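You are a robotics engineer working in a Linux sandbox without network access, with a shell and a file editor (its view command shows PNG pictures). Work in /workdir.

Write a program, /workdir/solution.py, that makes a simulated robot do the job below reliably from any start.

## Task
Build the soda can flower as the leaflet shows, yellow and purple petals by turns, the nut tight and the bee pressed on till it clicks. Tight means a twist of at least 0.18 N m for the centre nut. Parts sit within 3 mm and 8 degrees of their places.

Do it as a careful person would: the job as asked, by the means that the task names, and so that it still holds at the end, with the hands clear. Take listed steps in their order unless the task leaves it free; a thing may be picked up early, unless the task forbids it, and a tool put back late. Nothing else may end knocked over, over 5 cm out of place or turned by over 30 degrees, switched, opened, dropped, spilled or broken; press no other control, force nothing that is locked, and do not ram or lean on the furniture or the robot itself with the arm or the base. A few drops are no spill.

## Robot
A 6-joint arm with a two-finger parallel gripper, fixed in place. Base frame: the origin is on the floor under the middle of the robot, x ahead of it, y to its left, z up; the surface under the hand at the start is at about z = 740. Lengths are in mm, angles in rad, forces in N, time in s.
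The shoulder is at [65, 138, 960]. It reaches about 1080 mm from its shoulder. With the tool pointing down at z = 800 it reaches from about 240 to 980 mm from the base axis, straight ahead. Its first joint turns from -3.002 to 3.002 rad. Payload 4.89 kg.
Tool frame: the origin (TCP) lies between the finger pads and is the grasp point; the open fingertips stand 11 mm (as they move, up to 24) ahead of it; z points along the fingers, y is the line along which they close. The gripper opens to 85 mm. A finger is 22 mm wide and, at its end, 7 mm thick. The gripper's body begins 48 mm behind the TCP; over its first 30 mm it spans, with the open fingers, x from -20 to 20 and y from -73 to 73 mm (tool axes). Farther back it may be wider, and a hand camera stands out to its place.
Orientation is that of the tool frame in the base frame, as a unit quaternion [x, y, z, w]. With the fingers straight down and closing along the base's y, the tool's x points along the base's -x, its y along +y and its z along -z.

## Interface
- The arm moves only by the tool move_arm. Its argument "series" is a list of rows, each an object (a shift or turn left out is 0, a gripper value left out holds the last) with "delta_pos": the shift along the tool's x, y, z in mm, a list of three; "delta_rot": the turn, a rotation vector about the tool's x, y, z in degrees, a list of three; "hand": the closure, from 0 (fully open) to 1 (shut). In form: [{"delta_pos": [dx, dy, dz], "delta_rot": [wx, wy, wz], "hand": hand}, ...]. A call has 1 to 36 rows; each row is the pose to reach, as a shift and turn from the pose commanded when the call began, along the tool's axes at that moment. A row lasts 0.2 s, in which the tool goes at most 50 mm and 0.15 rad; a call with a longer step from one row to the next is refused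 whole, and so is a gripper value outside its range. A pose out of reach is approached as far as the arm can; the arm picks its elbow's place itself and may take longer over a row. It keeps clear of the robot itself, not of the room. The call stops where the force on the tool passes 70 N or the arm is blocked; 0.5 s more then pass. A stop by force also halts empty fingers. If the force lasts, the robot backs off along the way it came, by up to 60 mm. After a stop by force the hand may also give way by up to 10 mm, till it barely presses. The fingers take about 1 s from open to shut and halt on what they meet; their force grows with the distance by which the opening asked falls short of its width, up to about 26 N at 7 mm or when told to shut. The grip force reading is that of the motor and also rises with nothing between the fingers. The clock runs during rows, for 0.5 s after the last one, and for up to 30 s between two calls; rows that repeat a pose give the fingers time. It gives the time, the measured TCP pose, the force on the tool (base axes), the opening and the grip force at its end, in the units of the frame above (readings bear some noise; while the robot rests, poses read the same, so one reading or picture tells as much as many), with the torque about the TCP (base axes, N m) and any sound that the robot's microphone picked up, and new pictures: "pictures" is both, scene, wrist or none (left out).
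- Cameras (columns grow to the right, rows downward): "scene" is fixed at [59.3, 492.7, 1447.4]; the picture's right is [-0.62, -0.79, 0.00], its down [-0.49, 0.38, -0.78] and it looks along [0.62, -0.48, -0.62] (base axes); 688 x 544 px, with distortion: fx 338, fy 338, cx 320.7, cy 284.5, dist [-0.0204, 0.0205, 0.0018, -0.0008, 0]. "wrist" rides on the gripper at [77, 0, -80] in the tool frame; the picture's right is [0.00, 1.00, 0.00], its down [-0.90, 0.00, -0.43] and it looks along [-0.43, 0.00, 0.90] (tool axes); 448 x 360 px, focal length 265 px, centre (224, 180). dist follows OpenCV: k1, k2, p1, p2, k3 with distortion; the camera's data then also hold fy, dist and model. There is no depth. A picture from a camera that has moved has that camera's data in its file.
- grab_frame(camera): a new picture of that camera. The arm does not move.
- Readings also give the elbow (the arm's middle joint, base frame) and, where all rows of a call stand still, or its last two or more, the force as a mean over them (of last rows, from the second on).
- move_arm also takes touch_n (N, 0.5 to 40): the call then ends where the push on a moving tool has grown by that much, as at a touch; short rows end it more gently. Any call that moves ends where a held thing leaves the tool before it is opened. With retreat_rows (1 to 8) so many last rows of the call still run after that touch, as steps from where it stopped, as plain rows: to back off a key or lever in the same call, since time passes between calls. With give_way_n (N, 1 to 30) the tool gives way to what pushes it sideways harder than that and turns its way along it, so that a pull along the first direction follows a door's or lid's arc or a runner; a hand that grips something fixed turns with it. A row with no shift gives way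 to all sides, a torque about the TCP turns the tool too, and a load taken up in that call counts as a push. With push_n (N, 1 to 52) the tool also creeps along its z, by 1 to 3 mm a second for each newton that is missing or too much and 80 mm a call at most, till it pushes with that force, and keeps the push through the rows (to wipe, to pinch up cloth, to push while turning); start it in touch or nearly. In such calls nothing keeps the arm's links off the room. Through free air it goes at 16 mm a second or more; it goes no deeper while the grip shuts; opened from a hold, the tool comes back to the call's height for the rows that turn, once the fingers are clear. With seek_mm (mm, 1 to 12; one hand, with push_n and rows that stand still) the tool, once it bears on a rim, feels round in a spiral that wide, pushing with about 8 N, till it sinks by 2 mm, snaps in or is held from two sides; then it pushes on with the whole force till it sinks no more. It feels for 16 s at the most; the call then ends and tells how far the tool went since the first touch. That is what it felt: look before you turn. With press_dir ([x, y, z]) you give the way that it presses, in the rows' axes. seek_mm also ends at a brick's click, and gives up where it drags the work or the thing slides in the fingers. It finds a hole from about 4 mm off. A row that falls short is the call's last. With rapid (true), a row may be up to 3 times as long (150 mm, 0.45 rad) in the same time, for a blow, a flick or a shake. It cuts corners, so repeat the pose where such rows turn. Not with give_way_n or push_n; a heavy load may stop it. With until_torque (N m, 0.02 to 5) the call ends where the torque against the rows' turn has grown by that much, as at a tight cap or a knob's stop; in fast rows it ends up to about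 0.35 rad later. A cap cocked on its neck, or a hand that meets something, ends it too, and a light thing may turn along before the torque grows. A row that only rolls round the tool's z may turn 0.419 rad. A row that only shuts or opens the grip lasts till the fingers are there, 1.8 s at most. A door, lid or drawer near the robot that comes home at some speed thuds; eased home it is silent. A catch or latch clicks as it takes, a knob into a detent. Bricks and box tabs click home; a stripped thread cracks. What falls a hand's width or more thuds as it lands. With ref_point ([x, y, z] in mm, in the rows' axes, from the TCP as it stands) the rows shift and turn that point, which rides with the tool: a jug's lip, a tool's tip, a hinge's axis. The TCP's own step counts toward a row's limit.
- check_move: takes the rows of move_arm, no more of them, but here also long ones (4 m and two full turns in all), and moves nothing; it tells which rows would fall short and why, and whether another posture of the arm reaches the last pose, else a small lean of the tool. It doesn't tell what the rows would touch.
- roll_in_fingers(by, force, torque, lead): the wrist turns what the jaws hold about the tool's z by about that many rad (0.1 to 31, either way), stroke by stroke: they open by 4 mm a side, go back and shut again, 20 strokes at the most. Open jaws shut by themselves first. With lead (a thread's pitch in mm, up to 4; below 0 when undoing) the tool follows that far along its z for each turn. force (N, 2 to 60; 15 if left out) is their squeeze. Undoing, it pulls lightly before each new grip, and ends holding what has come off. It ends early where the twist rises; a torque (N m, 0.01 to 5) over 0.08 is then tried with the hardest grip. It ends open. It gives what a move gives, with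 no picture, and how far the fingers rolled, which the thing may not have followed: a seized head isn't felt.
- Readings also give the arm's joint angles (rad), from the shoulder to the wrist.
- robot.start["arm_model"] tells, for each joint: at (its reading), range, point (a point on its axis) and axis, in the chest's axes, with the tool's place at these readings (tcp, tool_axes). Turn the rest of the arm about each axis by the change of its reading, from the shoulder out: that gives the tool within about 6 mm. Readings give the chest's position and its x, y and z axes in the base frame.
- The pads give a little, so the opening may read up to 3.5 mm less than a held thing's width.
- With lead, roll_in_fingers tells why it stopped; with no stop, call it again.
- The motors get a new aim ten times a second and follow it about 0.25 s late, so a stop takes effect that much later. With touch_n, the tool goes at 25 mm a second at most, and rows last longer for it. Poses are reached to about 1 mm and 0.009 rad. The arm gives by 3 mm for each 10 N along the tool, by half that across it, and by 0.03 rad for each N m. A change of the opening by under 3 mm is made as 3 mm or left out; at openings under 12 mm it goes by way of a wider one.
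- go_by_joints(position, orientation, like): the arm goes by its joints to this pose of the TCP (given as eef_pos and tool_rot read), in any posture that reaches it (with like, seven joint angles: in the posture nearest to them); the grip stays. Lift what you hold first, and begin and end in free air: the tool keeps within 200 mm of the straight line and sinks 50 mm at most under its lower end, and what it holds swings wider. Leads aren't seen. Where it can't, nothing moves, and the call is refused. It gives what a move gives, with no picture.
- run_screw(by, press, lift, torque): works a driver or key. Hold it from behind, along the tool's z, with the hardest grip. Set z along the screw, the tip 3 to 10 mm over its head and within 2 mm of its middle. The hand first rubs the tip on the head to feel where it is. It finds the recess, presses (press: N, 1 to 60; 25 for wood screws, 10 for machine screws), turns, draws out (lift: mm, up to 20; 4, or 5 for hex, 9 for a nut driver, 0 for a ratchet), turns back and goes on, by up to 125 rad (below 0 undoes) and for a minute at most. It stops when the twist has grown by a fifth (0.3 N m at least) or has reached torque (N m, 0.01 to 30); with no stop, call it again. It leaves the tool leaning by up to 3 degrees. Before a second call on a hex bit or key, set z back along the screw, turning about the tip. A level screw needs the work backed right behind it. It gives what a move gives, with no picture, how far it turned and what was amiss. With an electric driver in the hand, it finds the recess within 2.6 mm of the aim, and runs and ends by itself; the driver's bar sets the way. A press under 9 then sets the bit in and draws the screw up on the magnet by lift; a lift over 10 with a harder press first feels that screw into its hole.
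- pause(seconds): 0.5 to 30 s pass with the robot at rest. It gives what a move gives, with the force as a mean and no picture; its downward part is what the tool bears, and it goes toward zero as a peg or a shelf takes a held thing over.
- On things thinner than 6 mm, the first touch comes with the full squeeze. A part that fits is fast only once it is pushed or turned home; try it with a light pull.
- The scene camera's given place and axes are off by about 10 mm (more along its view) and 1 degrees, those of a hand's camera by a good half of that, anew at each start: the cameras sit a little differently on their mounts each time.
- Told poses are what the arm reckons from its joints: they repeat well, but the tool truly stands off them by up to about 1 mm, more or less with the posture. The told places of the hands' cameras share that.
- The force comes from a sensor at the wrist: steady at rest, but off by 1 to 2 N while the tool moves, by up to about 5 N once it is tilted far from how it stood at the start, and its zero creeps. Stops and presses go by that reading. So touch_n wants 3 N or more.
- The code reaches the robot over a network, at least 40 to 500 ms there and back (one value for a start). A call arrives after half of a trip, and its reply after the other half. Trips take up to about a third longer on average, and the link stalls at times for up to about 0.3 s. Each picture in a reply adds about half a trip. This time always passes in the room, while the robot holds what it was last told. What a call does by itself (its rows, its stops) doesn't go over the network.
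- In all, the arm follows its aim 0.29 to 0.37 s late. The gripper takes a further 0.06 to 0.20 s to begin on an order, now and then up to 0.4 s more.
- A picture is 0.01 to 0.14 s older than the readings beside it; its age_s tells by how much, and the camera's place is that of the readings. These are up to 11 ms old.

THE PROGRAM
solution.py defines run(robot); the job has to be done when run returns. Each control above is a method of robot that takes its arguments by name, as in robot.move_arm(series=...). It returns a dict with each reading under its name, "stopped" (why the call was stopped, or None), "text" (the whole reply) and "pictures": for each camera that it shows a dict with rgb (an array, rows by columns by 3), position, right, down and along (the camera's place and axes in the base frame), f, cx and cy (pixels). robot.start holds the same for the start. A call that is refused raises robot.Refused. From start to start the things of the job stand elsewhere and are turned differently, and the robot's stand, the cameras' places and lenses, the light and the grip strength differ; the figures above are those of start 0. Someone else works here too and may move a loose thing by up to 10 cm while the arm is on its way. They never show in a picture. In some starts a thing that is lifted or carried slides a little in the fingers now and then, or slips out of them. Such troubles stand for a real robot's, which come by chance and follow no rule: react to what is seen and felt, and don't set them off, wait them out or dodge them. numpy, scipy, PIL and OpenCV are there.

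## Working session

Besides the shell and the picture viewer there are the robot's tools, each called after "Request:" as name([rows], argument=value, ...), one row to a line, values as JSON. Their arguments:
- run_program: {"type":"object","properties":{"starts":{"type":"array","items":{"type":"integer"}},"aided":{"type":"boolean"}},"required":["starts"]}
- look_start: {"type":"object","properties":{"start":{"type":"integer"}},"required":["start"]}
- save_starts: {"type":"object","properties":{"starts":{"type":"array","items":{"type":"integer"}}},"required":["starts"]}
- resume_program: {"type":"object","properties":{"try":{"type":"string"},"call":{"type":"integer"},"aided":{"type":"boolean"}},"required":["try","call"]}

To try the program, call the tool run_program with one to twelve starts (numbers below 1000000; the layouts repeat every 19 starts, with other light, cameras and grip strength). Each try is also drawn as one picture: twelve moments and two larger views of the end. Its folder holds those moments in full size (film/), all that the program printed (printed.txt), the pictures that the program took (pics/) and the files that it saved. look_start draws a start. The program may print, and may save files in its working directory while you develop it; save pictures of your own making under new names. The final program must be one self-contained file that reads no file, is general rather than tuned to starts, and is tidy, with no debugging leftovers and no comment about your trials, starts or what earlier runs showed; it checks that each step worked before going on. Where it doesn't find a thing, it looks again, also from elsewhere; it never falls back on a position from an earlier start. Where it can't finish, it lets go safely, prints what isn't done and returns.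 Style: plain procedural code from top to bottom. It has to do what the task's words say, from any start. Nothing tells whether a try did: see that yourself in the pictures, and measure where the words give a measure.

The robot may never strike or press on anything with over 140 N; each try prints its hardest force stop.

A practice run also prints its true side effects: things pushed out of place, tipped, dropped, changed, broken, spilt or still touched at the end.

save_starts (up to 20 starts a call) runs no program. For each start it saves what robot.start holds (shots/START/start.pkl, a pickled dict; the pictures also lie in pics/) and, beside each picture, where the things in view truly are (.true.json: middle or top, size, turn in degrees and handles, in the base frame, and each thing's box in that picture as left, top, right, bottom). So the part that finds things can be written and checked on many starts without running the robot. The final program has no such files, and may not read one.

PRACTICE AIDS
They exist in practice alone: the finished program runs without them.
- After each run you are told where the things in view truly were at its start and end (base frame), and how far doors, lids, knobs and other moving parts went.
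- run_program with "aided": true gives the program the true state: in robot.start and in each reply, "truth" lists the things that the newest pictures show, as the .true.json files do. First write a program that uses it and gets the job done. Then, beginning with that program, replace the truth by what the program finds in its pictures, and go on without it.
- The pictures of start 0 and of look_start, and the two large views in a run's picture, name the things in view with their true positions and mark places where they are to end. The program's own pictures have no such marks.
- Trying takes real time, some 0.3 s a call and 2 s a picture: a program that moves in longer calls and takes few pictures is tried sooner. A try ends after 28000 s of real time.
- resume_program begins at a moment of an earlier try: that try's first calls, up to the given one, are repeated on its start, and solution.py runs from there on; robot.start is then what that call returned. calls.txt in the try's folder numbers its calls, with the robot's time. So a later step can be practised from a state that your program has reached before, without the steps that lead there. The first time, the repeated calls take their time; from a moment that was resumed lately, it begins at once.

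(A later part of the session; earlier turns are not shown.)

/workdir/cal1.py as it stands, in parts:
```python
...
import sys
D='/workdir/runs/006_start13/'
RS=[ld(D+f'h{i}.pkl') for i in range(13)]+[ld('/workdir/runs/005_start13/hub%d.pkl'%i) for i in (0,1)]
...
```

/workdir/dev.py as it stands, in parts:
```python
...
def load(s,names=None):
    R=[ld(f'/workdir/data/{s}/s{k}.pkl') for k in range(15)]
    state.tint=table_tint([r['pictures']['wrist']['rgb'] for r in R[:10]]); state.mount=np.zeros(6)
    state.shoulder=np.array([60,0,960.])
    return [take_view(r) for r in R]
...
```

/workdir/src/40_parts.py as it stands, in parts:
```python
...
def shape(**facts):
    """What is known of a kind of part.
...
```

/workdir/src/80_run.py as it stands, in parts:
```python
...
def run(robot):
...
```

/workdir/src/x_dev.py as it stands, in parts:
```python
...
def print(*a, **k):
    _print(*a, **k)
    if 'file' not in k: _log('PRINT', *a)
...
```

Request:
run_program(starts=[112,113,114,115,116,117,118,119,120,121,122,123])

```text
start 112: the program ran to its end; ended at 6355 s after 1626 calls; force stops 0; side effects: flower yellow2 on the floor; picture: runs/077_start112/film.png
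truly, at the start (base frame, mm): stem stand middle [761.0, -118.0, 837.0], turned -96.0 degrees; bamboo spacer middle [564.0, -151.0, 748.0], turned 55.0 degrees; collar with leaves middle [848.0, -354.0, 747.0], turned -93.0 degrees; bamboo spacer middle [866.0, -251.0, 748.0], turned -101.0 degrees; collar with leaves middle [950.0, -380.0, 747.0], turned 13.0 degrees; bamboo spacer middle [562.0, -376.0, 748.0], turned 145.0 degrees; five-pointed calyx middle [558.0, -285.0, 748.0], turned 177.0 degrees; slotted hub middle [738.0, -313.0, 753.0], turned 77.0 degrees; can bottom dome middle [655.0, -483.0, 748.0], turned -72.0 degrees; yellow petal middle [704.0, 239.0, 761.0], turned 0.0 degrees; yellow petal middle [704.0, 197.0, 761.0], turned 0.0 degrees; yellow petal middle [475.0, 35.0, 743.0], turned 146.0 degrees; yellow petal middle [604.0, 57.0, 743.0], turned -174.0 degrees; yellow petal middle [720.0, 44.0, 752.0], turned 145.0 degrees; purple petal middle [839.0, 241.0, 761.0], turned -3.0 degrees; purple petal middle [837.0, 199.0, 761.0], turned -3.0 degrees
truly, at the end (base frame, mm): stem stand middle [761.0, -118.0, 837.0], turned -96.0 degrees; collar with leaves middle [761.0, -118.0, 814.0], turned -2.0 degrees; collar with leaves middle [761.0, -118.0, 842.0], turned 2.0 degrees; slotted hub middle [761.0, -117.0, 892.0], turned 105.0 degrees; can bottom dome middle [655.0, -483.0, 748.0], turned -72.0 degrees; yellow petal middle [824.0, -75.0, 894.0], turned 33.0 degrees; yellow petal middle [820.0, -165.0, 894.0], turned -39.0 degrees; yellow petal middle [734.0, -188.0, 894.0], turned -111.0 degrees; yellow petal middle [741.0, -45.0, 895.0], turned 106.0 degrees; purple petal middle [839.0, 241.0, 761.0], turned -3.0 degrees; purple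 petal middle [837.0, 199.0, 761.0], turned -3.0 degrees; purple petal middle [834.0, 157.0, 761.0], turned -3.0 degrees; purple petal middle [832.0, 115.0, 761.0], turned -3.0 degrees; purple petal middle [526.0, 194.0, 743.0], turned 21.0 degrees; centre nut middle [608.0, -43.0, 747.0], turned -112.0 degrees; bee cap middle [796.0, -491.0, 754.0], turned 2.0 degrees
Setback: the yellow slipped out of the fingers
Setback: the overturned petal cannot be reached where it lies
Setback: the petal on edge cannot be reached where it lies
Setback: the petal on edge cannot be reached where it lies
Setback: the overturned petal cannot be reached where it lies
Setback: the petal on edge cannot be reached where it lies
Setback: no yellow is in sight
Setback: no yellow is in sight
Setback: no yellow is in sight
Setback: no yellow is in sight
Setback: the petal on edge cannot be reached where it lies
Setback: the overturned petal cannot be reached where it lies
Setback: the petal on edge cannot be reached where it lies
Setback: the overturned petal cannot be reached where it lies
Setback: the overturned petal cannot be reached where it lies
Setback: the overturned petal cannot be reached where it lies
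Setback: the overturned petal cannot be reached where it lies
Setback: the petal on edge cannot be reached where it lies
Setback: the petal on edge cannot be reached where it lies
Setback: the petal on edge cannot be reached where it lies
Setback: the petal on edge cannot be reached where it lies
Setback: the petal on edge cannot be reached where it lies
Stopped because the petal on edge cannot be reached where it lies
Not done: yellow, purple, purple, purple, purple, purple, dome, nut, bee

start 113: the program ran to its end; ended at 4400 s after 1205 calls; force stops 0; side effects: flower purple0 on the floor; picture: runs/077_start113/film.png
truly, at the start (base frame, mm): stem stand middle [717.0, -10.0, 837.0], turned -90.0 degrees; bamboo spacer middle [737.0, -353.0, 748.0], turned -72.0 degrees; collar with leaves middle [727.0, -466.0, 747.0], turned 33.0 degrees; bamboo spacer middle [634.0, 102.0, 748.0], turned -46.0 degrees; collar with leaves middle [844.0, -162.0, 747.0], turned 74.0 degrees; bamboo spacer middle [786.0, -290.0, 748.0], turned -62.0 degrees; five-pointed calyx middle [952.0, -188.0, 748.0], turned 100.0 degrees; slotted hub middle [619.0, -332.0, 753.0], turned -105.0 degrees; can bottom dome middle [456.0, -61.0, 748.0], turned -125.0 degrees; yellow petal middle [593.0, 348.0, 752.0], turned -27.0 degrees; yellow petal middle [657.0, 292.0, 761.0], turned 3.0 degrees; yellow petal middle [659.0, 250.0, 761.0], turned 3.0 degrees; yellow petal middle [661.0, 208.0, 761.0], turned 3.0 degrees; yellow petal middle [558.0, 218.0, 743.0], turned 63.0 degrees; purple petal middle [783.0, 372.0, 754.0], turned 137.0 degrees; purple petal middle [799.0, 313.0, 761.0], turned 5.0 degrees
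truly, at the end (base frame, mm): stem stand middle [717.0, -10.0, 837.0], turned -90.0 degrees; collar with leaves middle [716.0, -10.0, 842.0], turned -171.0 degrees; bamboo spacer middle [716.0, -10.0, 800.0], turned -52.0 degrees; collar with leaves middle [716.0, -10.0, 814.0], turned -174.0 degrees; bamboo spacer middle [716.0, -10.0, 828.0], turned -49.0 degrees; slotted hub middle [717.0, -10.0, 892.0], turned -66.0 degrees; can bottom dome middle [456.0, -61.0, 748.0], turned -125.0 degrees; yellow petal middle [687.0, 59.0, 895.0], turned 114.0 degrees; yellow petal middle [783.0, -48.0, 894.0], turned -30.0 degrees; yellow petal middle [641.0, -18.0, 894.0], turned -174.0 degrees; yellow petal middle [701.0, -84.0, 895.0], turned -102.0 degrees; yellow petal middle [773.0, 40.0, 895.0], turned 42.0 degrees; purple petal middle [733.0, 64.0, 894.0], turned 78.0 degrees; purple petal middle [747.0, -79.0, 895.0], turned -67.0 degrees; purple petal middle [652.0, 28.0, 895.0], turned 150.0 degrees; purple petal middle [792.0, -2.0, 895.0], turned 6.0 degrees
Setback: the purple is not where it was
Setback: no purple is in sight
Setback: no purple is in sight
Setback: no purple is in sight
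Setback: no purple is in sight
Setback: no purple is in sight
Setback: no purple is in sight
Setback: no purple is in sight
Stopped because no purple is in sight
Not done: purple, dome, nut, bee

start 114: the program ran to its end; ended at 1617 s after 712 calls; force stops 0; side effects: none; picture: runs/077_start114/film.png
truly, at the start (base frame, mm): stem stand middle [643.0, -8.0, 837.0], turned 180.0 degrees; bamboo spacer middle [499.0, -87.0, 748.0], turned 174.0 degrees; collar with leaves middle [671.0, -193.0, 747.0], turned 175.0 degrees; bamboo spacer middle [621.0, -293.0, 748.0], turned -22.0 degrees; collar with leaves middle [786.0, -262.0, 747.0], turned -2.0 degrees; bamboo spacer middle [648.0, -128.0, 748.0], turned -71.0 degrees; five-pointed calyx middle [726.0, -428.0, 748.0], turned -70.0 degrees; slotted hub middle [498.0, -240.0, 753.0], turned -83.0 degrees; can bottom dome middle [488.0, -353.0, 748.0], turned 68.0 degrees; yellow petal middle [484.0, 287.0, 761.0], turned 16.0 degrees; yellow petal middle [495.0, 246.0, 761.0], turned 16.0 degrees; yellow petal middle [506.0, 206.0, 761.0], turned 16.0 degrees; yellow petal middle [518.0, 165.0, 761.0], turned 16.0 degrees; yellow petal middle [529.0, 125.0, 761.0], turned 16.0 degrees; purple petal middle [862.0, 261.0, 743.0], turned -27.0 degrees; purple petal middle [679.0, 247.0, 761.0], turned 0.0 degrees
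truly, at the end (base frame, mm): stem stand middle [643.0, -8.0, 837.0], turned 180.0 degrees; bamboo spacer middle [644.0, -8.0, 828.0], turned -177.0 degrees; collar with leaves middle [644.0, -8.0, 815.0], turned -177.0 degrees; collar with leaves middle [642.0, -8.0, 843.0], turned 4.0 degrees; bamboo spacer middle [642.0, -8.0, 800.0], turned -62.0 degrees; slotted hub middle [643.0, -8.0, 893.0], turned -68.0 degrees; can bottom dome middle [643.0, -8.0, 902.0], turned 109.0 degrees; yellow petal middle [625.0, -81.0, 896.0], turned -104.0 degrees; yellow petal middle [614.0, 62.0, 896.0], turned 112.0 degrees; yellow petal middle [708.0, -48.0, 894.0], turned -32.0 degrees; yellow petal middle [567.0, -14.0, 894.0], turned -176.0 degrees; yellow petal middle [700.0, 41.0, 896.0], turned 40.0 degrees; purple petal middle [585.0, -57.0, 894.0], turned -140.0 degrees; purple petal middle [718.0, -2.0, 896.0], turned 4.0 degrees; purple petal middle [579.0, 32.0, 896.0], turned 148.0 degrees; purple petal middle [661.0, 65.0, 896.0], turned 76.0 degrees
The flower is built.

start 115: the program ran to its end; ended at 3300 s after 1121 calls; force stops 0; side effects: gift pick was pushed out of place; picture: runs/077_start115/film.png
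truly, at the start (base frame, mm): stem stand middle [757.0, 24.0, 837.0], turned -44.0 degrees; collar with leaves middle [830.0, -212.0, 747.0], turned -102.0 degrees; bamboo spacer middle [627.0, -75.0, 748.0], turned -7.0 degrees; collar with leaves middle [843.0, -377.0, 747.0], turned 82.0 degrees; bamboo spacer middle [520.0, -80.0, 748.0], turned 44.0 degrees; five-pointed calyx middle [992.0, -243.0, 748.0], turned 144.0 degrees; slotted hub middle [682.0, -197.0, 753.0], turned 86.0 degrees; can bottom dome middle [695.0, -339.0, 748.0], turned -79.0 degrees; yellow petal middle [640.0, 404.0, 754.0], turned -154.0 degrees; yellow petal middle [512.0, 327.0, 743.0], turned -158.0 degrees; yellow petal middle [654.0, 305.0, 761.0], turned 0.0 degrees; yellow petal middle [654.0, 263.0, 761.0], turned 0.0 degrees; yellow petal middle [542.0, 172.0, 743.0], turned 158.0 degrees; purple petal middle [812.0, 340.0, 761.0], turned -4.0 degrees; purple petal middle [809.0, 298.0, 761.0], turned -4.0 degrees; purple petal middle [806.0, 256.0, 761.0], turned -4.0 degrees
truly, at the end (base frame, mm): stem stand middle [757.0, 24.0, 837.0], turned -45.0 degrees; collar with leaves middle [756.0, 24.0, 815.0], turned 8.0 degrees; bamboo spacer middle [756.0, 24.0, 800.0], turned 21.0 degrees; collar with leaves middle [756.0, 24.0, 843.0], turned -172.0 degrees; bamboo spacer middle [756.0, 24.0, 828.0], turned 74.0 degrees; slotted hub middle [756.0, 23.0, 893.0], turned 119.0 degrees; can bottom dome middle [757.0, 24.0, 901.0], turned -48.0 degrees; yellow petal middle [479.0, -408.0, 743.0], turned -66.0 degrees; yellow petal middle [520.0, -240.0, 743.0], turned -64.0 degrees; yellow petal middle [383.0, -240.0, 743.0], turned -125.0 degrees; yellow petal middle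 [861.0, 39.0, 754.0], turned -176.0 degrees; yellow petal middle [720.0, 90.0, 894.0], turned 119.0 degrees; purple petal middle [704.0, -32.0, 894.0], turned -133.0 degrees; purple petal middle [831.0, 37.0, 894.0], turned 11.0 degrees; purple petal middle [688.0, 56.0, 894.0], turned 155.0 degrees; purple petal middle [793.0, -43.0, 896.0], turned -61.0 degrees
Setback: the calyx is not where it was
Setback: no yellow is in sight
Setback: the petal on edge cannot be reached where it lies
Setback: the petal on edge cannot be reached where it lies
Setback: the petal on edge cannot be reached where it lies
Setback: the petal on edge cannot be reached where it lies
Setback: the petal on edge cannot be reached where it lies
Setback: the petal on edge cannot be reached where it lies
Setback: the petal on edge cannot be reached where it lies
Stopped because the petal on edge cannot be reached where it lies
Not done: yellow, yellow, yellow, yellow, purple, bee

start 116: the program ran to its end; ended at 3790 s after 1181 calls; force stops 0; side effects: none; picture: runs/077_start116/film.png
truly, at the start (base frame, mm): stem stand middle [771.0, -178.0, 837.0], turned -82.0 degrees; bamboo spacer middle [863.0, -432.0, 748.0], turned 68.0 degrees; collar with leaves middle [888.0, -79.0, 747.0], turned -99.0 degrees; bamboo spacer middle [838.0, -315.0, 748.0], turned -13.0 degrees; collar with leaves middle [912.0, -382.0, 747.0], turned -82.0 degrees; bamboo spacer middle [773.0, -316.0, 748.0], turned 135.0 degrees; five-pointed calyx middle [858.0, -569.0, 748.0], turned 60.0 degrees; slotted hub middle [746.0, -416.0, 753.0], turned -103.0 degrees; can bottom dome middle [549.0, -221.0, 748.0], turned 59.0 degrees; yellow petal middle [568.0, 217.0, 743.0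], turned -178.0 degrees; yellow petal middle [704.0, 147.0, 761.0], turned 0.0 degrees; yellow petal middle [485.0, 71.0, 743.0], turned -166.0 degrees; yellow petal middle [704.0, 63.0, 761.0], turned 0.0 degrees; yellow petal middle [553.0, -103.0, 743.0], turned 179.0 degrees; purple petal middle [812.0, 219.0, 757.0], turned -25.0 degrees; purple petal middle [852.0, 169.0, 761.0], turned -1.0 degrees
truly, at the end (base frame, mm): stem stand middle [771.0, -178.0, 837.0], turned -82.0 degrees; collar with leaves middle [770.0, -178.0, 815.0], turned -8.0 degrees; bamboo spacer middle [771.0, -178.0, 828.0], turned -11.0 degrees; collar with leaves middle [770.0, -178.0, 843.0], turned -6.0 degrees; bamboo spacer middle [771.0, -178.0, 800.0], turned 123.0 degrees; slotted hub middle [771.0, -178.0, 893.0], turned -78.0 degrees; can bottom dome middle [771.0, -178.0, 901.0], turned 85.0 degrees; yellow petal middle [756.0, -103.0, 894.0], turned 102.0 degrees; yellow petal middle [828.0, -229.0, 894.0], turned -42.0 degrees; yellow petal middle [524.0, -363.0, 743.0], turned -41.0 degrees; yellow petal middle [837.0, -140.0, 894.0], turned 29.0 degrees; yellow petal middle [696.0, -170.0, 894.0], turned 174.0 degrees; purple petal middle [796.0, -123.0, 923.0], turned 66.0 degrees; purple petal middle [705.0, -215.0, 894.0], turned -150.0 degrees; purple petal middle [715.0, -127.0, 894.0], turned 138.0 degrees; purple petal middle [847.0, -186.0, 895.0], turned -6.0 degrees
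Setback: no yellow is in sight
Setback: the yellow cannot be gripped where it lies
Setback: the yellow cannot be gripped where it lies
Setback: the yellow cannot be gripped where it lies
Setback: the yellow cannot be gripped where it lies
Setback: the yellow cannot be gripped where it lies
Setback: the yellow cannot be gripped where it lies
Setback: the yellow cannot be gripped where it lies
Setback: the yellow cannot be gripped where it lies
Setback: the yellow cannot be gripped where it lies
Setback: the yellow cannot be gripped where it lies
Setback: the yellow cannot be gripped where it lies
Setback: the yellow cannot be gripped where it lies
Stopped because the yellow cannot be gripped where it lies
Not done: yellow, purple, bee

start 117: the program ran to its end; ended at 1802 s after 724 calls; force stops 0; side effects: none; picture: runs/077_start117/film.png
truly, at the start (base frame, mm): stem stand middle [695.0, -50.0, 837.0], turned -74.0 degrees; bamboo spacer middle [508.0, -329.0, 748.0], turned -118.0 degrees; collar with leaves middle [651.0, -455.0, 747.0], turned 82.0 degrees; bamboo spacer middle [506.0, -58.0, 748.0], turned 46.0 degrees; collar with leaves middle [908.0, -336.0, 747.0], turned 131.0 degrees; bamboo spacer middle [406.0, -132.0, 748.0], turned -35.0 degrees; five-pointed calyx middle [747.0, -381.0, 748.0], turned -133.0 degrees; slotted hub middle [618.0, -232.0, 753.0], turned -58.0 degrees; can bottom dome middle [521.0, -413.0, 748.0], turned 66.0 degrees; yellow petal middle [475.0, 253.0, 743.0], turned -159.0 degrees; yellow petal middle [604.0, 247.0, 761.0], turned 0.0 degrees; yellow petal middle [604.0, 205.0, 761.0], turned 0.0 degrees; yellow petal middle [429.0, 196.0, 743.0], turned 179.0 degrees; yellow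 petal middle [504.0, 68.0, 743.0], turned 4.0 degrees; purple petal middle [767.0, 285.0, 761.0], turned -1.0 degrees; purple petal middle [766.0, 243.0, 761.0], turned -1.0 degrees
truly, at the end (base frame, mm): stem stand middle [695.0, -49.0, 837.0], turned -75.0 degrees; collar with leaves middle [695.0, -49.0, 843.0], turned -179.0 degrees; bamboo spacer middle [694.0, -50.0, 800.0], turned 82.0 degrees; collar with leaves middle [695.0, -50.0, 815.0], turned 177.0 degrees; bamboo spacer middle [695.0, -49.0, 828.0], turned -9.0 degrees; slotted hub middle [695.0, -50.0, 893.0], turned -36.0 degrees; can bottom dome middle [695.0, -50.0, 901.0], turned 107.0 degrees; yellow petal middle [756.0, -94.0, 894.0], turned -36.0 degrees; yellow petal middle [619.0, -50.0, 896.0], turned -180.0 degrees; yellow petal middle [671.0, -122.0, 894.0], turned -108.0 degrees; yellow petal middle [671.0, 22.0, 896.0], turned 108.0 degrees; yellow petal middle [756.0, -4.0, 894.0], turned 36.0 degrees; purple petal middle [634.0, -94.0, 896.0], turned -144.0 degrees; purple petal middle [770.0, -49.0, 896.0], turned 0.0 degrees; purple petal middle [634.0, -5.0, 896.0], turned 144.0 degrees; purple petal middle [718.0, -121.0, 896.0], turned -72.0 degrees
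The flower is built.

start 118: the program ran to its end; ended at 2063 s after 795 calls; force stops 0; side effects: none; picture: runs/077_start118/film.png
truly, at the start (base frame, mm): stem stand middle [693.0, -144.0, 837.0], turned 83.0 degrees; bamboo spacer middle [532.0, -134.0, 748.0], turned -162.0 degrees; collar with leaves middle [301.0, -270.0, 747.0], turned 49.0 degrees; bamboo spacer middle [524.0, -38.0, 748.0], turned 160.0 degrees; collar with leaves middle [642.0, -391.0, 747.0], turned 92.0 degrees; bamboo spacer middle [485.0, -20.0, 748.0], turned 130.0 degrees; five-pointed calyx middle [779.0, -450.0, 748.0], turned -16.0 degrees; slotted hub middle [536.0, -324.0, 753.0], turned 83.0 degrees; can bottom dome middle [538.0, -476.0, 748.0], turned -124.0 degrees; yellow petal middle [572.0, 230.0, 761.0], turned -2.0 degrees; yellow petal middle [571.0, 188.0, 761.0], turned -2.0 degrees; yellow petal middle [569.0, 146.0, 761.0], turned -2.0 degrees; yellow petal middle [463.0, 79.0, 743.0], turned -109.0 degrees; yellow petal middle [567.0, 62.0, 761.0], turned -2.0 degrees; purple petal middle [761.0, 248.0, 743.0], turned 4.0 degrees; purple petal middle [679.0, 197.0, 761.0], turned 0.0 degrees
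truly, at the end (base frame, mm): stem stand middle [693.0, -144.0, 837.0], turned 83.0 degrees; collar with leaves middle [692.0, -144.0, 842.0], turned 173.0 degrees; collar with leaves middle [692.0, -144.0, 814.0], turned 173.0 degrees; slotted hub middle [692.0, -144.0, 892.0], turned 96.0 degrees; can bottom dome middle [538.0, -476.0, 748.0], turned -124.0 degrees; yellow petal middle [618.0, -128.0, 894.0], turned 168.0 degrees; yellow petal middle [684.0, -69.0, 895.0], turned 97.0 degrees; yellow petal middle [655.0, -210.0, 894.0], turned -119.0 degrees; yellow petal middle [756.0, -72.0, 754.0], turned -179.0 degrees; purple petal middle [761.0, 248.0, 743.0], turned 4.0 degrees; purple petal middle [679.0, 197.0, 761.0], turned 0.0 degrees; purple petal middle [623.0, -175.0, 894.0], turned -156.0 degrees; purple petal middle [766.0, -159.0, 895.0], turned -12.0 degrees; purple petal middle [398.0, -405.0, 743.0], turned -40.0 degrees; centre nut middle [427.0, -47.0, 747.0], turned 79.0 degrees; bee cap middle [432.0, -218.0, 754.0], turned -92.0 degrees
Setback: the yellow petal did not go into its slot
Setback: no yellow is in sight
Setback: a part is not where it was left
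Setback: a part is not where it was left
Setback: the petal on edge cannot be reached where it lies
Setback: the petal on edge cannot be reached where it lies
Setback: the petal on edge cannot be reached where it lies
Setback: the petal on edge cannot be reached where it lies
Setback: the petal on edge cannot be reached where it lies
Setback: the petal on edge cannot be reached where it lies
Setback: the petal on edge cannot be reached where it lies
Stopped because the petal on edge cannot be reached where it lies
Not done: yellow, yellow, purple, purple, purple, dome, nut, bee

start 119: the program ran to its end; ended at 2431 s after 1100 calls; force stops 0; side effects: none; picture: runs/077_start119/film.png
truly, at the start (base frame, mm): stem stand middle [746.0, -55.0, 837.0], turned 93.0 degrees; bamboo spacer middle [538.0, -312.0, 748.0], turned 129.0 degrees; collar with leaves middle [432.0, -147.0, 747.0], turned 39.0 degrees; bamboo spacer middle [726.0, -387.0, 748.0], turned -31.0 degrees; collar with leaves middle [784.0, -335.0, 747.0], turned -172.0 degrees; five-pointed calyx middle [680.0, -479.0, 748.0], turned 170.0 degrees; slotted hub middle [732.0, -215.0, 753.0], turned -35.0 degrees; can bottom dome middle [569.0, -375.0, 748.0], turned 107.0 degrees; yellow petal middle [483.0, 320.0, 743.0], turned 180.0 degrees; yellow petal middle [388.0, 175.0, 743.0], turned -125.0 degrees; yellow petal middle [604.0, 205.0, 761.0], turned 0.0 degrees; yellow petal middle [604.0, 163.0, 761.0], turned 0.0 degrees; yellow petal middle [538.0, 9.0, 743.0], turned -34.0 degrees; purple petal middle [640.0, 346.0, 736.0], turned 65.0 degrees; purple petal middle [780.0, 276.0, 761.0], turned 0.0 degrees; purple petal middle [780.0, 234.0, 761.0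], turned 0.0 degrees
truly, at the end (base frame, mm): stem stand middle [746.0, -55.0, 837.0], turned 93.0 degrees; bamboo spacer middle [745.0, -55.0, 800.0], turned 147.0 degrees; collar with leaves middle [745.0, -54.0, 843.0], turned 2.0 degrees; bamboo spacer middle [745.0, -55.0, 828.0], turned -12.0 degrees; collar with leaves middle [745.0, -54.0, 815.0], turned -178.0 degrees; slotted hub middle [745.0, -54.0, 893.0], turned -33.0 degrees; can bottom dome middle [745.0, -55.0, 902.0], turned 151.0 degrees; yellow petal middle [765.0, 19.0, 894.0], turned 75.0 degrees; yellow petal middle [687.0, -102.0, 896.0], turned -141.0 degrees; yellow petal middle [821.0, -50.0, 894.0], turned 3.0 degrees; yellow petal middle [681.0, -13.0, 894.0], turned 147.0 degrees; yellow petal middle [773.0, -125.0, 894.0], turned -69.0 degrees; purple petal middle [669.0, -59.0, 894.0], turned -177.0 degrees; purple petal middle [804.0, -6.0, 894.0], turned 39.0 degrees; purple petal middle [718.0, 17.0, 894.0], turned 111.0 degrees; purple petal middle [809.0, -95.0, 896.0], turned -33.0 degrees
Setback: the yellow petal did not go into its slot
Setback: no yellow is in sight
The flower is built.

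start 120: the program ran to its end; ended at 3150 s after 1165 calls; force stops 0; side effects: none; picture: runs/077_start120/film.png
truly, at the start (base frame, mm): stem stand middle [648.0, -180.0, 837.0], turned 92.0 degrees; bamboo spacer middle [561.0, -431.0, 748.0], turned -9.0 degrees; collar with leaves middle [721.0, -337.0, 747.0], turned -89.0 degrees; bamboo spacer middle [427.0, -166.0, 748.0], turned -77.0 degrees; collar with leaves middle [856.0, -370.0, 747.0], turned -79.0 degrees; bamboo spacer middle [528.0, -159.0, 748.0], turned -115.0 degrees; five-pointed calyx middle [635.0, -533.0, 748.0], turned -90.0 degrees; slotted hub middle [552.0, -340.0, 753.0], turned -11.0 degrees; can bottom dome middle [436.0, -252.0, 748.0], turned -75.0 degrees; yellow petal middle [558.0, 257.0, 761.0], turned 1.0 degrees; yellow petal middle [559.0, 215.0, 761.0], turned 1.0 degrees; yellow petal middle [560.0, 173.0, 761.0], turned 1.0 degrees; yellow petal middle [575.0, -2.0, 743.0], turned 97.0 degrees; yellow petal middle [561.0, 89.0, 761.0], turned 1.0 degrees; purple petal middle [722.0, 270.0, 743.0], turned 173.0 degrees; purple petal middle [679.0, 197.0, 761.0], turned 0.0 degrees
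truly, at the end (base frame, mm): stem stand middle [648.0, -180.0, 837.0], turned 92.0 degrees; collar with leaves middle [647.0, -180.0, 815.0], turned -12.0 degrees; bamboo spacer middle [648.0, -180.0, 800.0], turned -131.0 degrees; slotted hub middle [648.0, -179.0, 893.0], turned 23.0 degrees; can bottom dome middle [648.0, -180.0, 901.0], turned -53.0 degrees; yellow petal middle [598.0, -123.0, 894.0], turned 131.0 degrees; yellow petal middle [579.0, -210.0, 894.0], turned -157.0 degrees; yellow petal middle [722.0, -196.0, 896.0], turned -13.0 degrees; yellow petal middle [687.0, -114.0, 894.0], turned 59.0 degrees; yellow petal middle [656.0, -254.0, 896.0], turned -85.0 degrees; purple petal middle [574.0, -162.0, 894.0], turned 167.0 degrees; purple petal middle [718.0, -150.0, 896.0], turned 23.0 degrees; purple petal middle [610.0, -244.0, 896.0], turned -121.0 degrees; purple petal middle [641.0, -104.0, 894.0], turned 95.0 degrees; purple petal middle [698.0, -236.0, 896.0], turned -48.0 degrees; centre nut middle [648.0, -180.0, 915.0], turned 111.0 degrees
Setback: no yellow is in sight
Setback: the purple petal did not go into its slot
Setback: no yellow is in sight
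The flower is built.

start 121: the program ran to its end; ended at 1552 s after 700 calls; force stops 0; side effects: none; picture: runs/077_start121/film.png
truly, at the start (base frame, mm): stem stand middle [663.0, -136.0, 837.0], turned -109.0 degrees; bamboo spacer middle [379.0, -249.0, 748.0], turned -44.0 degrees; collar with leaves middle [762.0, -383.0, 747.0], turned -90.0 degrees; bamboo spacer middle [852.0, -521.0, 748.0], turned 45.0 degrees; collar with leaves middle [852.0, -413.0, 747.0], turned -48.0 degrees; bamboo spacer middle [669.0, -612.0, 748.0], turned -122.0 degrees; five-pointed calyx middle [688.0, -536.0, 748.0], turned -73.0 degrees; slotted hub middle [628.0, -386.0, 753.0], turned -95.0 degrees; can bottom dome middle [592.0, -283.0, 748.0], turned 84.0 degrees; yellow petal middle [623.0, 211.0, 761.0], turned -5.0 degrees; yellow petal middle [619.0, 169.0, 761.0], turned -5.0 degrees; yellow petal middle [480.0, 155.0, 743.0], turned 151.0 degrees; yellow petal middle [611.0, 85.0, 761.0], turned -5.0 degrees; yellow petal middle [607.0, 43.0, 761.0], turned -5.0 degrees; purple petal middle [740.0, 212.0, 758.0], turned 146.0 degrees; purple petal middle [760.0, 158.0, 761.0], turned -3.0 degrees
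truly, at the end (base frame, mm): stem stand middle [663.0, -136.0, 837.0], turned -109.0 degrees; collar with leaves middle [662.0, -135.0, 815.0], turned -8.0 degrees; collar with leaves middle [663.0, -136.0, 843.0], turned -8.0 degrees; slotted hub middle [662.0, -136.0, 893.0], turned -80.0 degrees; can bottom dome middle [663.0, -136.0, 901.0], turned 69.0 degrees; yellow petal middle [649.0, -61.0, 896.0], turned 100.0 degrees; yellow petal middle [629.0, -203.0, 896.0], turned -116.0 degrees; yellow petal middle [717.0, -188.0, 896.0], turned -44.0 degrees; yellow petal middle [587.0, -125.0, 894.0], turned 172.0 degrees; yellow petal middle [730.0, -100.0, 894.0], turned 28.0 degrees; purple petal middle [695.0, -68.0, 896.0], turned 64.0 degrees; purple petal middle [596.0, -171.0, 896.0], turned -152.0 degrees; purple petal middle [676.0, -210.0, 896.0], turned -80.0 degrees; purple petal middle [608.0, -84.0, 896.0], turned 136.0 degrees; purple petal middle [737.0, -146.0, 896.0], turned -8.0 degrees; centre nut middle [663.0, -136.0, 915.0], turned -160.0 degrees
The flower is built.

start 122: the program ran to its end; ended at 1507 s after 478 calls; force stops 0; side effects: none; picture: runs/077_start122/film.png
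truly, at the start (base frame, mm): stem stand middle [657.0, -151.0, 837.0], turned 91.0 degrees; bamboo spacer middle [450.0, -165.0, 748.0], turned 148.0 degrees; collar with leaves middle [792.0, -527.0, 747.0], turned -162.0 degrees; bamboo spacer middle [500.0, -326.0, 748.0], turned -83.0 degrees; collar with leaves middle [839.0, -412.0, 747.0], turned 0.0 degrees; bamboo spacer middle [377.0, -300.0, 748.0], turned 44.0 degrees; five-pointed calyx middle [563.0, -501.0, 748.0], turned -82.0 degrees; slotted hub middle [597.0, -332.0, 753.0], turned -101.0 degrees; can bottom dome middle [408.0, -79.0, 748.0], turned 156.0 degrees; yellow petal middle [376.0, 196.0, 743.0], turned 142.0 degrees; yellow petal middle [554.0, 197.0, 761.0], turned 0.0 degrees; yellow petal middle [457.0, 203.0, 743.0], turned 91.0 degrees; yellow petal middle [554.0, 113.0, 761.0], turned 0.0 degrees; yellow petal middle [447.0, 35.0, 743.0], turned -62.0 degrees; purple petal middle [663.0, 230.0, 761.0], turned 0.0 degrees; purple petal middle [663.0, 188.0, 761.0], turned 0.0 degrees
truly, at the end (base frame, mm): stem stand middle [656.0, -151.0, 837.0], turned 91.0 degrees; bamboo spacer middle [656.0, -151.0, 800.0], turned 177.0 degrees; collar with leaves middle [656.0, -151.0, 844.0], turned 172.0 degrees; bamboo spacer middle [656.0, -150.0, 828.0], turned -27.0 degrees; collar with leaves middle [656.0, -150.0, 814.0], turned -12.0 degrees; bamboo spacer middle [617.0, -152.0, 849.0], turned 75.0 degrees; five-pointed calyx middle [563.0, -501.0, 748.0], turned -82.0 degrees; slotted hub middle [597.0, -332.0, 753.0], turned -101.0 degrees; can bottom dome middle [408.0, -79.0, 748.0], turned 156.0 degrees; yellow petal middle [376.0, 196.0, 743.0], turned 142.0 degrees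; yellow petal middle [554.0, 197.0, 761.0], turned 0.0 degrees; yellow petal middle [457.0, 203.0, 743.0], turned 91.0 degrees; yellow petal middle [554.0, 113.0, 761.0], turned 0.0 degrees; yellow petal middle [447.0, 35.0, 743.0], turned -62.0 degrees; purple petal middle [663.0, 230.0, 761.0], turned 0.0 degrees; purple petal middle [663.0, 188.0, 761.0], turned 0.0 degrees
Setback: the spacer is not at its place on the stem
Setback: no spacer is in sight
Setback: no spacer is in sight
Setback: no spacer is in sight
Setback: no spacer is in sight
Setback: no spacer is in sight
Setback: no spacer is in sight
Setback: no spacer is in sight
Stopped because no spacer is in sight
Not done: spacer, calyx, hub, yellow, yellow, yellow, yellow, yellow, purple, purple, purple, purple, purple, dome, nut, bee

start 123: the program ran to its end; ended at 4342 s after 1566 calls; force stops 0; side effects: none; picture: runs/077_start123/film.png
truly, at the start (base frame, mm): stem stand middle [591.0, -205.0, 837.0], turned -31.0 degrees; bamboo spacer middle [431.0, -93.0, 748.0], turned 140.0 degrees; collar with leaves middle [635.0, -538.0, 747.0], turned 92.0 degrees; bamboo spacer middle [683.0, -450.0, 748.0], turned 3.0 degrees; collar with leaves middle [867.0, -348.0, 747.0], turned -86.0 degrees; bamboo spacer middle [734.0, -286.0, 748.0], turned -168.0 degrees; five-pointed calyx middle [830.0, -490.0, 748.0], turned 101.0 degrees; slotted hub middle [594.0, -372.0, 753.0], turned -92.0 degrees; can bottom dome middle [545.0, -526.0, 748.0], turned 78.0 degrees; yellow petal middle [537.0, 210.0, 754.0], turned -94.0 degrees; yellow petal middle [367.0, 153.0, 743.0], turned 84.0 degrees; yellow petal middle [554.0, 105.0, 761.0], turned 0.0 degrees; yellow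 petal middle [417.0, 41.0, 743.0], turned -47.0 degrees; yellow petal middle [554.0, 21.0, 761.0], turned 0.0 degrees; purple petal middle [672.0, 202.0, 761.0], turned -3.0 degrees; purple petal middle [670.0, 160.0, 761.0], turned -3.0 degrees
truly, at the end (base frame, mm): stem stand middle [591.0, -205.0, 837.0], turned -31.0 degrees; bamboo spacer middle [590.0, -204.0, 828.0], turned 94.0 degrees; collar with leaves middle [590.0, -205.0, 843.0], turned 164.0 degrees; collar with leaves middle [590.0, -206.0, 815.0], turned -14.0 degrees; bamboo spacer middle [590.0, -205.0, 800.0], turned -164.0 degrees; slotted hub middle [591.0, -206.0, 893.0], turned -95.0 degrees; can bottom dome middle [591.0, -205.0, 902.0], turned 74.0 degrees; yellow petal middle [664.0, -188.0, 896.0], turned 13.0 degrees; yellow petal middle [521.0, -176.0, 894.0], turned 157.0 degrees; yellow petal middle [629.0, -270.0, 896.0], turned -59.0 degrees; yellow petal middle [541.0, -262.0, 896.0], turned -131.0 degrees; yellow petal middle [597.0, -130.0, 894.0], turned 85.0 degrees; purple petal middle [517.0, -223.0, 894.0], turned -167.0 degrees; purple petal middle [640.0, -149.0, 896.0], turned 49.0 degrees; purple petal middle [584.0, -281.0, 894.0], turned -95.0 degrees; purple petal middle [551.0, -140.0, 894.0], turned 121.0 degrees
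Setback: the leaves is not where it was
Setback: no yellow is in sight
Setback: the fingers missed the yellow
Setback: the petal on edge slipped out of the fingers
Setback: no yellow is in sight
Setback: the petal on edge slipped out of the fingers
Setback: the yellow petal did not go into its slot
Setback: the dome slipped out of the fingers
The flower is built.
```

```bash
cd /workdir; for s in 112 113 115 116 118 122; do echo "$s: $(ls runs/077_start$s | tr '\n' ' ') pics $(ls runs/077_start$s/pics 2>/dev/null | wc -l)"; done; ls runs/077_start113/pics | head -8; ls runs/077_start113/pics | tail -4; cat runs/077_start113/pics/$(ls runs/077_start113/pics | grep json | sed -n 5p); df -h /workdir | tail -1
```

```text
112: calls.txt film film.png pics printed.txt solution.py  pics 2606
113: calls.txt film film.png pics printed.txt solution.py  pics 1552
115: calls.txt film film.png pics printed.txt solution.py  pics 1214
116: calls.txt film film.png pics printed.txt solution.py  pics 1394
118: calls.txt film film.png pics printed.txt solution.py  pics 804
122: calls.txt film film.png pics printed.txt solution.py  pics 754
000_scene.json
000_scene.png
000_wrist.json
000_wrist.png
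003_wrist.json
003_wrist.png
005_wrist.json
005_wrist.png
998_wrist.json
998_wrist.png
999_wrist.json
999_wrist.png
{"position": [409.6, -119.1, 1129.7], "right": [-0.0016, 1.0, 0.0031], "down": [0.9722, 0.0008, 0.2341], "along": [0.2341, 0.0034, -0.9722], "f": 264.7, "cx": 224.0, "cy": 180.0, "age_s": 0.091}/dev/vda        252G   15G   67G  19% /
```

```bash
cd /workdir && sed -n 57,152p src/70_actions.py; sed -n 313,357p src/70_actions.py; sed -n 435,480p src/70_actions.py
```

```text
def still_needed(kind):
    return NEEDED[kind] - sum(built == kind for built, _ in state.built.values())


def is_missing(kind):
    """Whether a part that could be of this kind is neither built in nor known to lie on the table."""
    def short_of(kinds):
        return sum(map(still_needed, kinds)) > sum(part.kind in kinds or TUMBLED.get(part.kind) == kinds for part in state.loose)

    return kind != "stand" and short_of(TUMBLED.get(kind, (kind,))) and (kind not in PETALS or short_of(PETALS))


def take_stock(views):
    """Finds the loose parts in the views. Which way up a fallen nut or dome lies shows only from close by."""
    for view in views:
        blank_out(view)
    left_out = ["stand"] + [kind for kind in ("nut", "dome") if any(kind in fallen for fallen in state.fallen)]
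    state.loose = [part for kind in NEEDED if kind not in left_out and still_needed(kind) > 0
                   for part in find_parts(kind, views, SHAPES[kind].sure)[:still_needed(kind)]]


def is_new(part):
    return all(apart(a, b) > 16 for other in state.loose
               for a, b in [(part.pose[0], other.pose[0]), (middle_of(part.kind, part.pose), middle_of(other.kind, other.pose))])


def candidates(views, least):
    """The missing parts, upright or fallen over, that the views seem to show; the likeliest first."""
    parts = [part for kind in filter(is_missing, SHAPES) for part in find_parts(kind, views, least * SHAPES[kind].sure)]
    return sorted(filter(is_new, parts), key=lambda part: -part.score / SHAPES[part.kind].sure)


def stray_petal(middle, reach, heights, views):
    """A petal that lies anyhow round this place, clear of all that is known."""
    spheres = scenery()
    spheres = spheres[np.linalg.norm(spheres[:, :2] - middle[:2], axis=1) < 1.5 * reach + 20]
    across = np.arange(-reach, reach + 1, 2.0)
    spots = middle + np.stack(np.meshgrid(across, across, heights), -1).reshape(-1, 3)
    for sphere in spheres:
        spots = spots[np.linalg.norm(spots - sphere[:3], axis=1) > sphere[3] + 2.5]
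    known = [part.pose[0] for part in state.loose] + [pose[0] + state.stand for _, pose in state.built.values()]
    return petal_among(spots, views, known)


def look_at(middle, away, within=50):
    """Looks closely at a place on the table, from all round if need be; tells whether a missing part lies there."""
    views = []
    for sides in ((-35, 35), (130, -130)):
        views += [blank_out(view) for side in sides for view in look_from(middle, UP + 0.7 * spoke(away + side), 180)]
        found = [part for part in candidates(views, 1) if apart(middle_of(part.kind, part.pose), middle) < within]
        if found:
            break
    if not found and len(views) > 2 and any(map(is_missing, PETALS)):
        found = list(filter(None, [stray_petal(level(middle, TABLE_Z), within + 10, range(6, 46, 2), views)]))
    state.loose += found[:1]
    if not found:
        state.failed.append((middle, np.eye(3)))
    return bool(found)


def looks_in_vain(point):
    return failures_near((point, np.eye(3)), 25)


def look_closer(views):
    """Looks closely at whatever may be a missing part."""
    for likely in sorted(candidates(views, 0.6), key=lambda part: looks_in_vain(middle_of(part.kind, part.pose)))[:7]:
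        if is_missing(likely.kind) and is_new(likely):
            look_at(middle_of(likely.kind, likely.pose), heading(likely.pose[1][:, 2]))


def look_for_knobs(views):
    """Looks closely at the brown lumps on the table that belong to nothing known."""
    open_table = morph(state.table.bare, cv2.MORPH_CLOSE, 45) & ~morph(state.table.big, cv2.MORPH_ERODE, 6)
    open_table &= np.linalg.norm(GRID - state.stand, axis=2) > 66
    knobs = knobs_among(np.vstack([GRID[open_table] + z * UP for z in (7, 15, 23, 31)]), views, 2)
    knobs = [knob for knob in knobs if all(apart(knob, part.pose[0]) > 14 for part in state.loose)]
    for knob in sorted(knobs, key=looks_in_vain)[:6]:
        if any(map(is_missing, PETALS)):
            look_at(knob, heading(knob - state.stand))


def complete_stock(views):
    """Searches for the parts that the views did not show: fallen over, on the flower, under it or at the table's edges."""
    look_closer(views)
    if "hub" in state.built:
        clear_flower()
    if any(map(is_missing, SHAPES)):
        sights = [(np.array([x, y, TABLE_Z]), UP + lean * spoke(heading((x, y))), 370) for x, y, lean in EDGES]
        sights += [(state.stand + 90 * spoke(side), UP + 0.9 * spoke(side), 290) for side in range(30, 360, 60)]
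        views = [blank_out(view) for sight in sights for view in look_from(*sight)] + views
        look_closer(views)
        look_for_knobs(views)


def recheck(part, views):
    """Measures a loose part anew in close views; one that was found again after a doubt is doubted less."""
    shape, views = SHAPES[part.kind], list(map(blank_out, views))
    guesses = part.pose, search_pose(shape.marks, [part.pose], views, spread_of(part.kind, 2.3, 3))[1]
    score, pose = max((measure_part(part.kind, guess, views) for guess in guesses), key=lambda fit: fit[0])
    newest = max(pose_match(shape.marks, pose, views[-1:]) / 0.5, edge_share(shape.outline, pose, views[-1:]) / 0.35)
    if min(score / (0.72 * shape.sure), newest) < 0.7 ** failures_near(part.pose, 10):
        state.failed.append(part.pose)
        raise Setback("the " + part.kind + " is not where it was")
    part.score, part.pose = score, pose


def check_hold(part, view):
    """Measures how the part sits in the fingers, unless an earlier view showed that better and it has not slid since."""
    shape, view = SHAPES[part.kind], in_hand(view)
    if part.kind in PETALS:
        outline, spread, view = held_petal_outline, [0.5, 0.3, 0.4, 0.7, 1.5, 3], without_wood(view)
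    else:
        outline, spread = shape.outline, [1.5, 0.3, 0.7, 0.3, 1.5, 3 if shape.period else 0.01]
    (p, R), fits = part.gripped, []
    for slide in (0, 2.5, 4.5, 6.5):
        for yaw in (0, -5, 5, -10, 10) if shape.period and part.kind != "bee" else (0,):
            share, pose = fit_pose(outline, (p + slide * UP, R @ attitude(yaw)), [view], spread)
            fits.append((share - 0.005 * abs(yaw) - 0.08 * (slide > 0) - 0.06 * (pose[0][0] - p[0]) ** 2, share, pose))
    _, share, pose = max(fits, key=lambda fit: fit[0])
    if share > part.clearness or share > 0.6 and differs(pose, part.held):
        part.held, part.clearness = pose, share


def differs(a, b):
    return np.linalg.norm(a[0] - b[0]) > 1.2 or swing(a[1], b[1]) > 2.5


def has_shifted(petal, view):
    """Whether the view shows that the held petal has turned or slid since it was measured."""
    (p, R), view, fits = petal.held, without_wood(in_hand(view)), []
    for slide, yaw in [(0, yaw) for yaw in (0, -3, 3, -6, 6, -10, 10)] + [(2.5, 0), (5, 0)]:
        share, pose = fit_pose(petal_top_outline, (p + slide * UP, R @ attitude(yaw)), [view], [0.3, 0.1, 0.2, 0.2, 0.3, 3])
        fits.append((share - 0.1 * (slide > 0), pose))
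    return differs(max(fits, key=lambda fit: fit[0])[1], petal.held)


# ---------------------------------------------------------------- handling

def grip_pose(part, places):
def find_again(middle, away, within):
    if not look_at(middle, away, within):
        raise Setback("a part is not where it was left")


def put_down():
    """Sets the load on the table, the right way up if the hand can hold it so, and looks how it lies."""
    part = state.load
    if part.kind in TUMBLED and not SHAPES[part.kind].period:
        part.held = part.held[0], part.held[1] @ attitude(heading(-part.held[1][2]))
    pose = resting_place(part)
    if pose is None:
        raise Stuck("there is no room to set the " + part.kind + " down")
    state.failed.append(pose)
    go(holding_at(shifted(pose, 40 * UP)))
    go(holding_at(shifted(pose, 14 * UP)))
    if feel(holding_at(pose), step=3) or tool_pose()[0][2] < holding_at(pose)[0][2] + 3:
        state.failed.pop()
    let_go(SHAPES[part.kind].opening, 40)
    middle = middle_of(part.kind, pose)
    find_again(level(middle, TABLE_Z + 10), heading(-middle), 60)


def lift_away(petal):
    """Takes a petal from a cramped place and sets it down in the open."""
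    shape, grip = SHAPES[petal.kind], grip_pose(petal, None)
    state.failed.append(compose(petal.pose, grip))
    view = go(backed(compose(petal.pose, grip), 40), shape.opening, look=True)
    if edge_share(shape.outline, petal.pose, [view]) < 0.25:
        raise Setback("the petal is not where it was")
    take_hold(petal, grip)
    put_down()


def clear_flower():
    """Takes off any petal that has jumped out of its slot and lies on the flower, or is jammed in it."""
    for _ in range(5):
        if not any(map(is_missing, PETALS)):
            return
        views = find_flower(all_round=True)
        petal = any(map(is_missing, PETALS)) and stray_petal(hub_pose()[0], 64, range(20, 43, 2), views)
        if not petal:
            return
        lift_away(petal)
```

```bash
cd /workdir && cat > pv.py <<'E'
import json,glob,os,re,sys,numpy as np,cv2
def pics(run):
    d='/workdir/runs/'+run.replace('/','_start')+'/pics/'
    return d,sorted(int(os.path.basename(f).split('_')[0]) for f in glob.glob(d+'*_wrist.json'))
def cam(d,n): return json.load(open(d+'%03d_wrist.json'%n))
def aim(c,z=740):
    p,a=np.array(c['position']),np.array(c['along']); return p+a*(z-p[2])/a[2]
def proj(c,P):
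    q=np.array(P,float)-c['position']; z=q@c['along']; return np.array([c['cx']+c['f']*(q@c['right'])/z,c['cy']+c['f']*(q@c['down'])/z]),z
def sheet(ims,cols,out):
    h,w=ims[0].shape[:2]; W=np.zeros((h*((len(ims)+cols-1)//cols),w*cols,3),np.uint8)
    for i,im in enumerate(ims): W[i//cols*h:i//cols*h+h,i%cols*w:i%cols*w+w]=im
    cv2.imwrite('/workdir/v/'+out,W)
def tile(d,n,s=0.6):
    im=cv2.resize(cv2.imread(d+'%03d_wrist.png'%n),None,fx=s,fy=s,interpolation=cv2.INTER_AREA); cv2.putText(im,str(n),(3,14),0,.5,(0,0,255),2); return im
def near(d,n,P,half=90,size=220):
    c=cam(d,n); u,z=proj(c,P)
    if z<30 or not(10<u[0]<438 and 10<u[1]<350): return None
    h=int(half*c['f']/z); im=cv2.resize(cv2.getRectSubPix(cv2.imread(d+'%03d_wrist.png'%n),(2*h,2*h),tuple(map(float,u))),(size,size),interpolation=cv2.INTER_CUBIC)
    cv2.putText(im,str(n),(3,14),0,.5,(0,0,255),2); return im
E
python3 - <<'E'
import sys; sys.path.insert(0,'/workdir')
from pv import *
d,N=pics('077/113'); ims=[i for i in (near(d,n,(783,372,750)) for n in N if n<140) if i is not None]; print(len(ims)); sheet(ims[:28],7,'a.png')
d,N=pics('077/116'); 
for n in N[-75:]: c=cam(d,n); print(n,np.round(c['position']),end=' | ')
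E
```

```text
19
1170 [ 679. -143. 1056.] | 1173 [ 410.  280. 1128.] | 1174 [ 411.   80. 1129.] | 1175 [ 411. -120. 1129.] | 1176 [ 411. -320. 1129.] | 1177 [ 411. -520. 1129.] | 1178 [ 572. -519. 1130.] | 1179 [ 571. -320. 1130.] | 1180 [ 570. -120. 1130.] | 1181 [ 570.   80. 1130.] | 1182 [ 570.  280. 1130.] | 1183 [ 691.  280. 1130.] | 1184 [ 700.   80. 1129.] | 1185 [ 701. -120. 1130.] | 1186 [ 691. -319. 1130.] | 1187 [ 660. -520. 1129.] | 1188 [ 723.  -92. 1056.] | 1189 [ 696. -242. 1056.] | 1190 [ 790. -276. 1055.] | 1192 [ 871. -178. 1055.] | 1193 [ 822.  -92. 1055.] | 1194 [ 679. -145. 1056.] | 1195 [ 677. -708.  972.] | 1196 [ 677. -708.  972.] | 1198 [ 694. -561.  940.] | 1199 [ 514. -678.  912.] | 1200 [ 740. -547.  880.] | 1202 [ 674. -532.  954.] | 1203 [ 510. -729.  955.] | 1205 [ 738. -752. 1031.] | 1206 [ 386. -660.  897.] | 1207 [ 433. -580.  897.] | 1208 [ 324. -487.  898.] | 1209 [ 252. -611.  897.] | 1210 [ 722.  -92. 1057.] | 1211 [ 696. -242. 1056.] | 1212 [ 788. -275. 1056.] | 1214 [ 871. -177. 1056.] | 1215 [ 821.  -92. 1056.] | 1216 [ 679. -144. 1056.] | 1219 [ 412.  280. 1131.] | 1220 [ 411.   80. 1130.] | 1221 [ 410. -120. 1130.] | 1222 [ 410. -318. 1130.] | 1223 [ 410. -519. 1129.] | 1224 [ 570. -520. 1129.] | 1225 [ 571. -321. 1130.] | 1226 [ 571. -120. 1130.] | 1227 [ 571.   80. 1130.] | 1228 [ 571.  280. 1130.] | 1229 [ 690.  280. 1130.] | 1230 [ 702.   81. 1130.] | 1231 [ 701. -120. 1130.] | 1232 [ 691. -320. 1129.] | 1233 [ 661. -520. 1128.] | 1234 [ 723.  -93. 1055.] | 1235 [ 696. -242. 1055.] | 1236 [ 790. -276. 1055.] | 1238 [ 871. -178. 1055.] | 1239 [ 821.  -92. 1056.] | 1240 [ 680. -145. 1056.] | 1241 [ 266. -671.  897.] | 1243 [ 385. -692.  896.] | 1244 [ 426. -579.  897.] | 1245 [ 290. -530.  897.] | 1246 [ 737. -545.  881.] | 1248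 [ 589. -630.  991.] | 1249 [ 505. -727.  955.] | 1251 [ 733. -752. 1032.] | 1252 [ 723.  -92. 1056.] | 1253 [ 697. -242. 1055.] | 1254 [ 790. -275. 1056.] | 1256 [ 872. -178. 1055.] | 1257 [ 822.  -92. 1055.] | 1258 [ 679. -144. 1056.] | 
```

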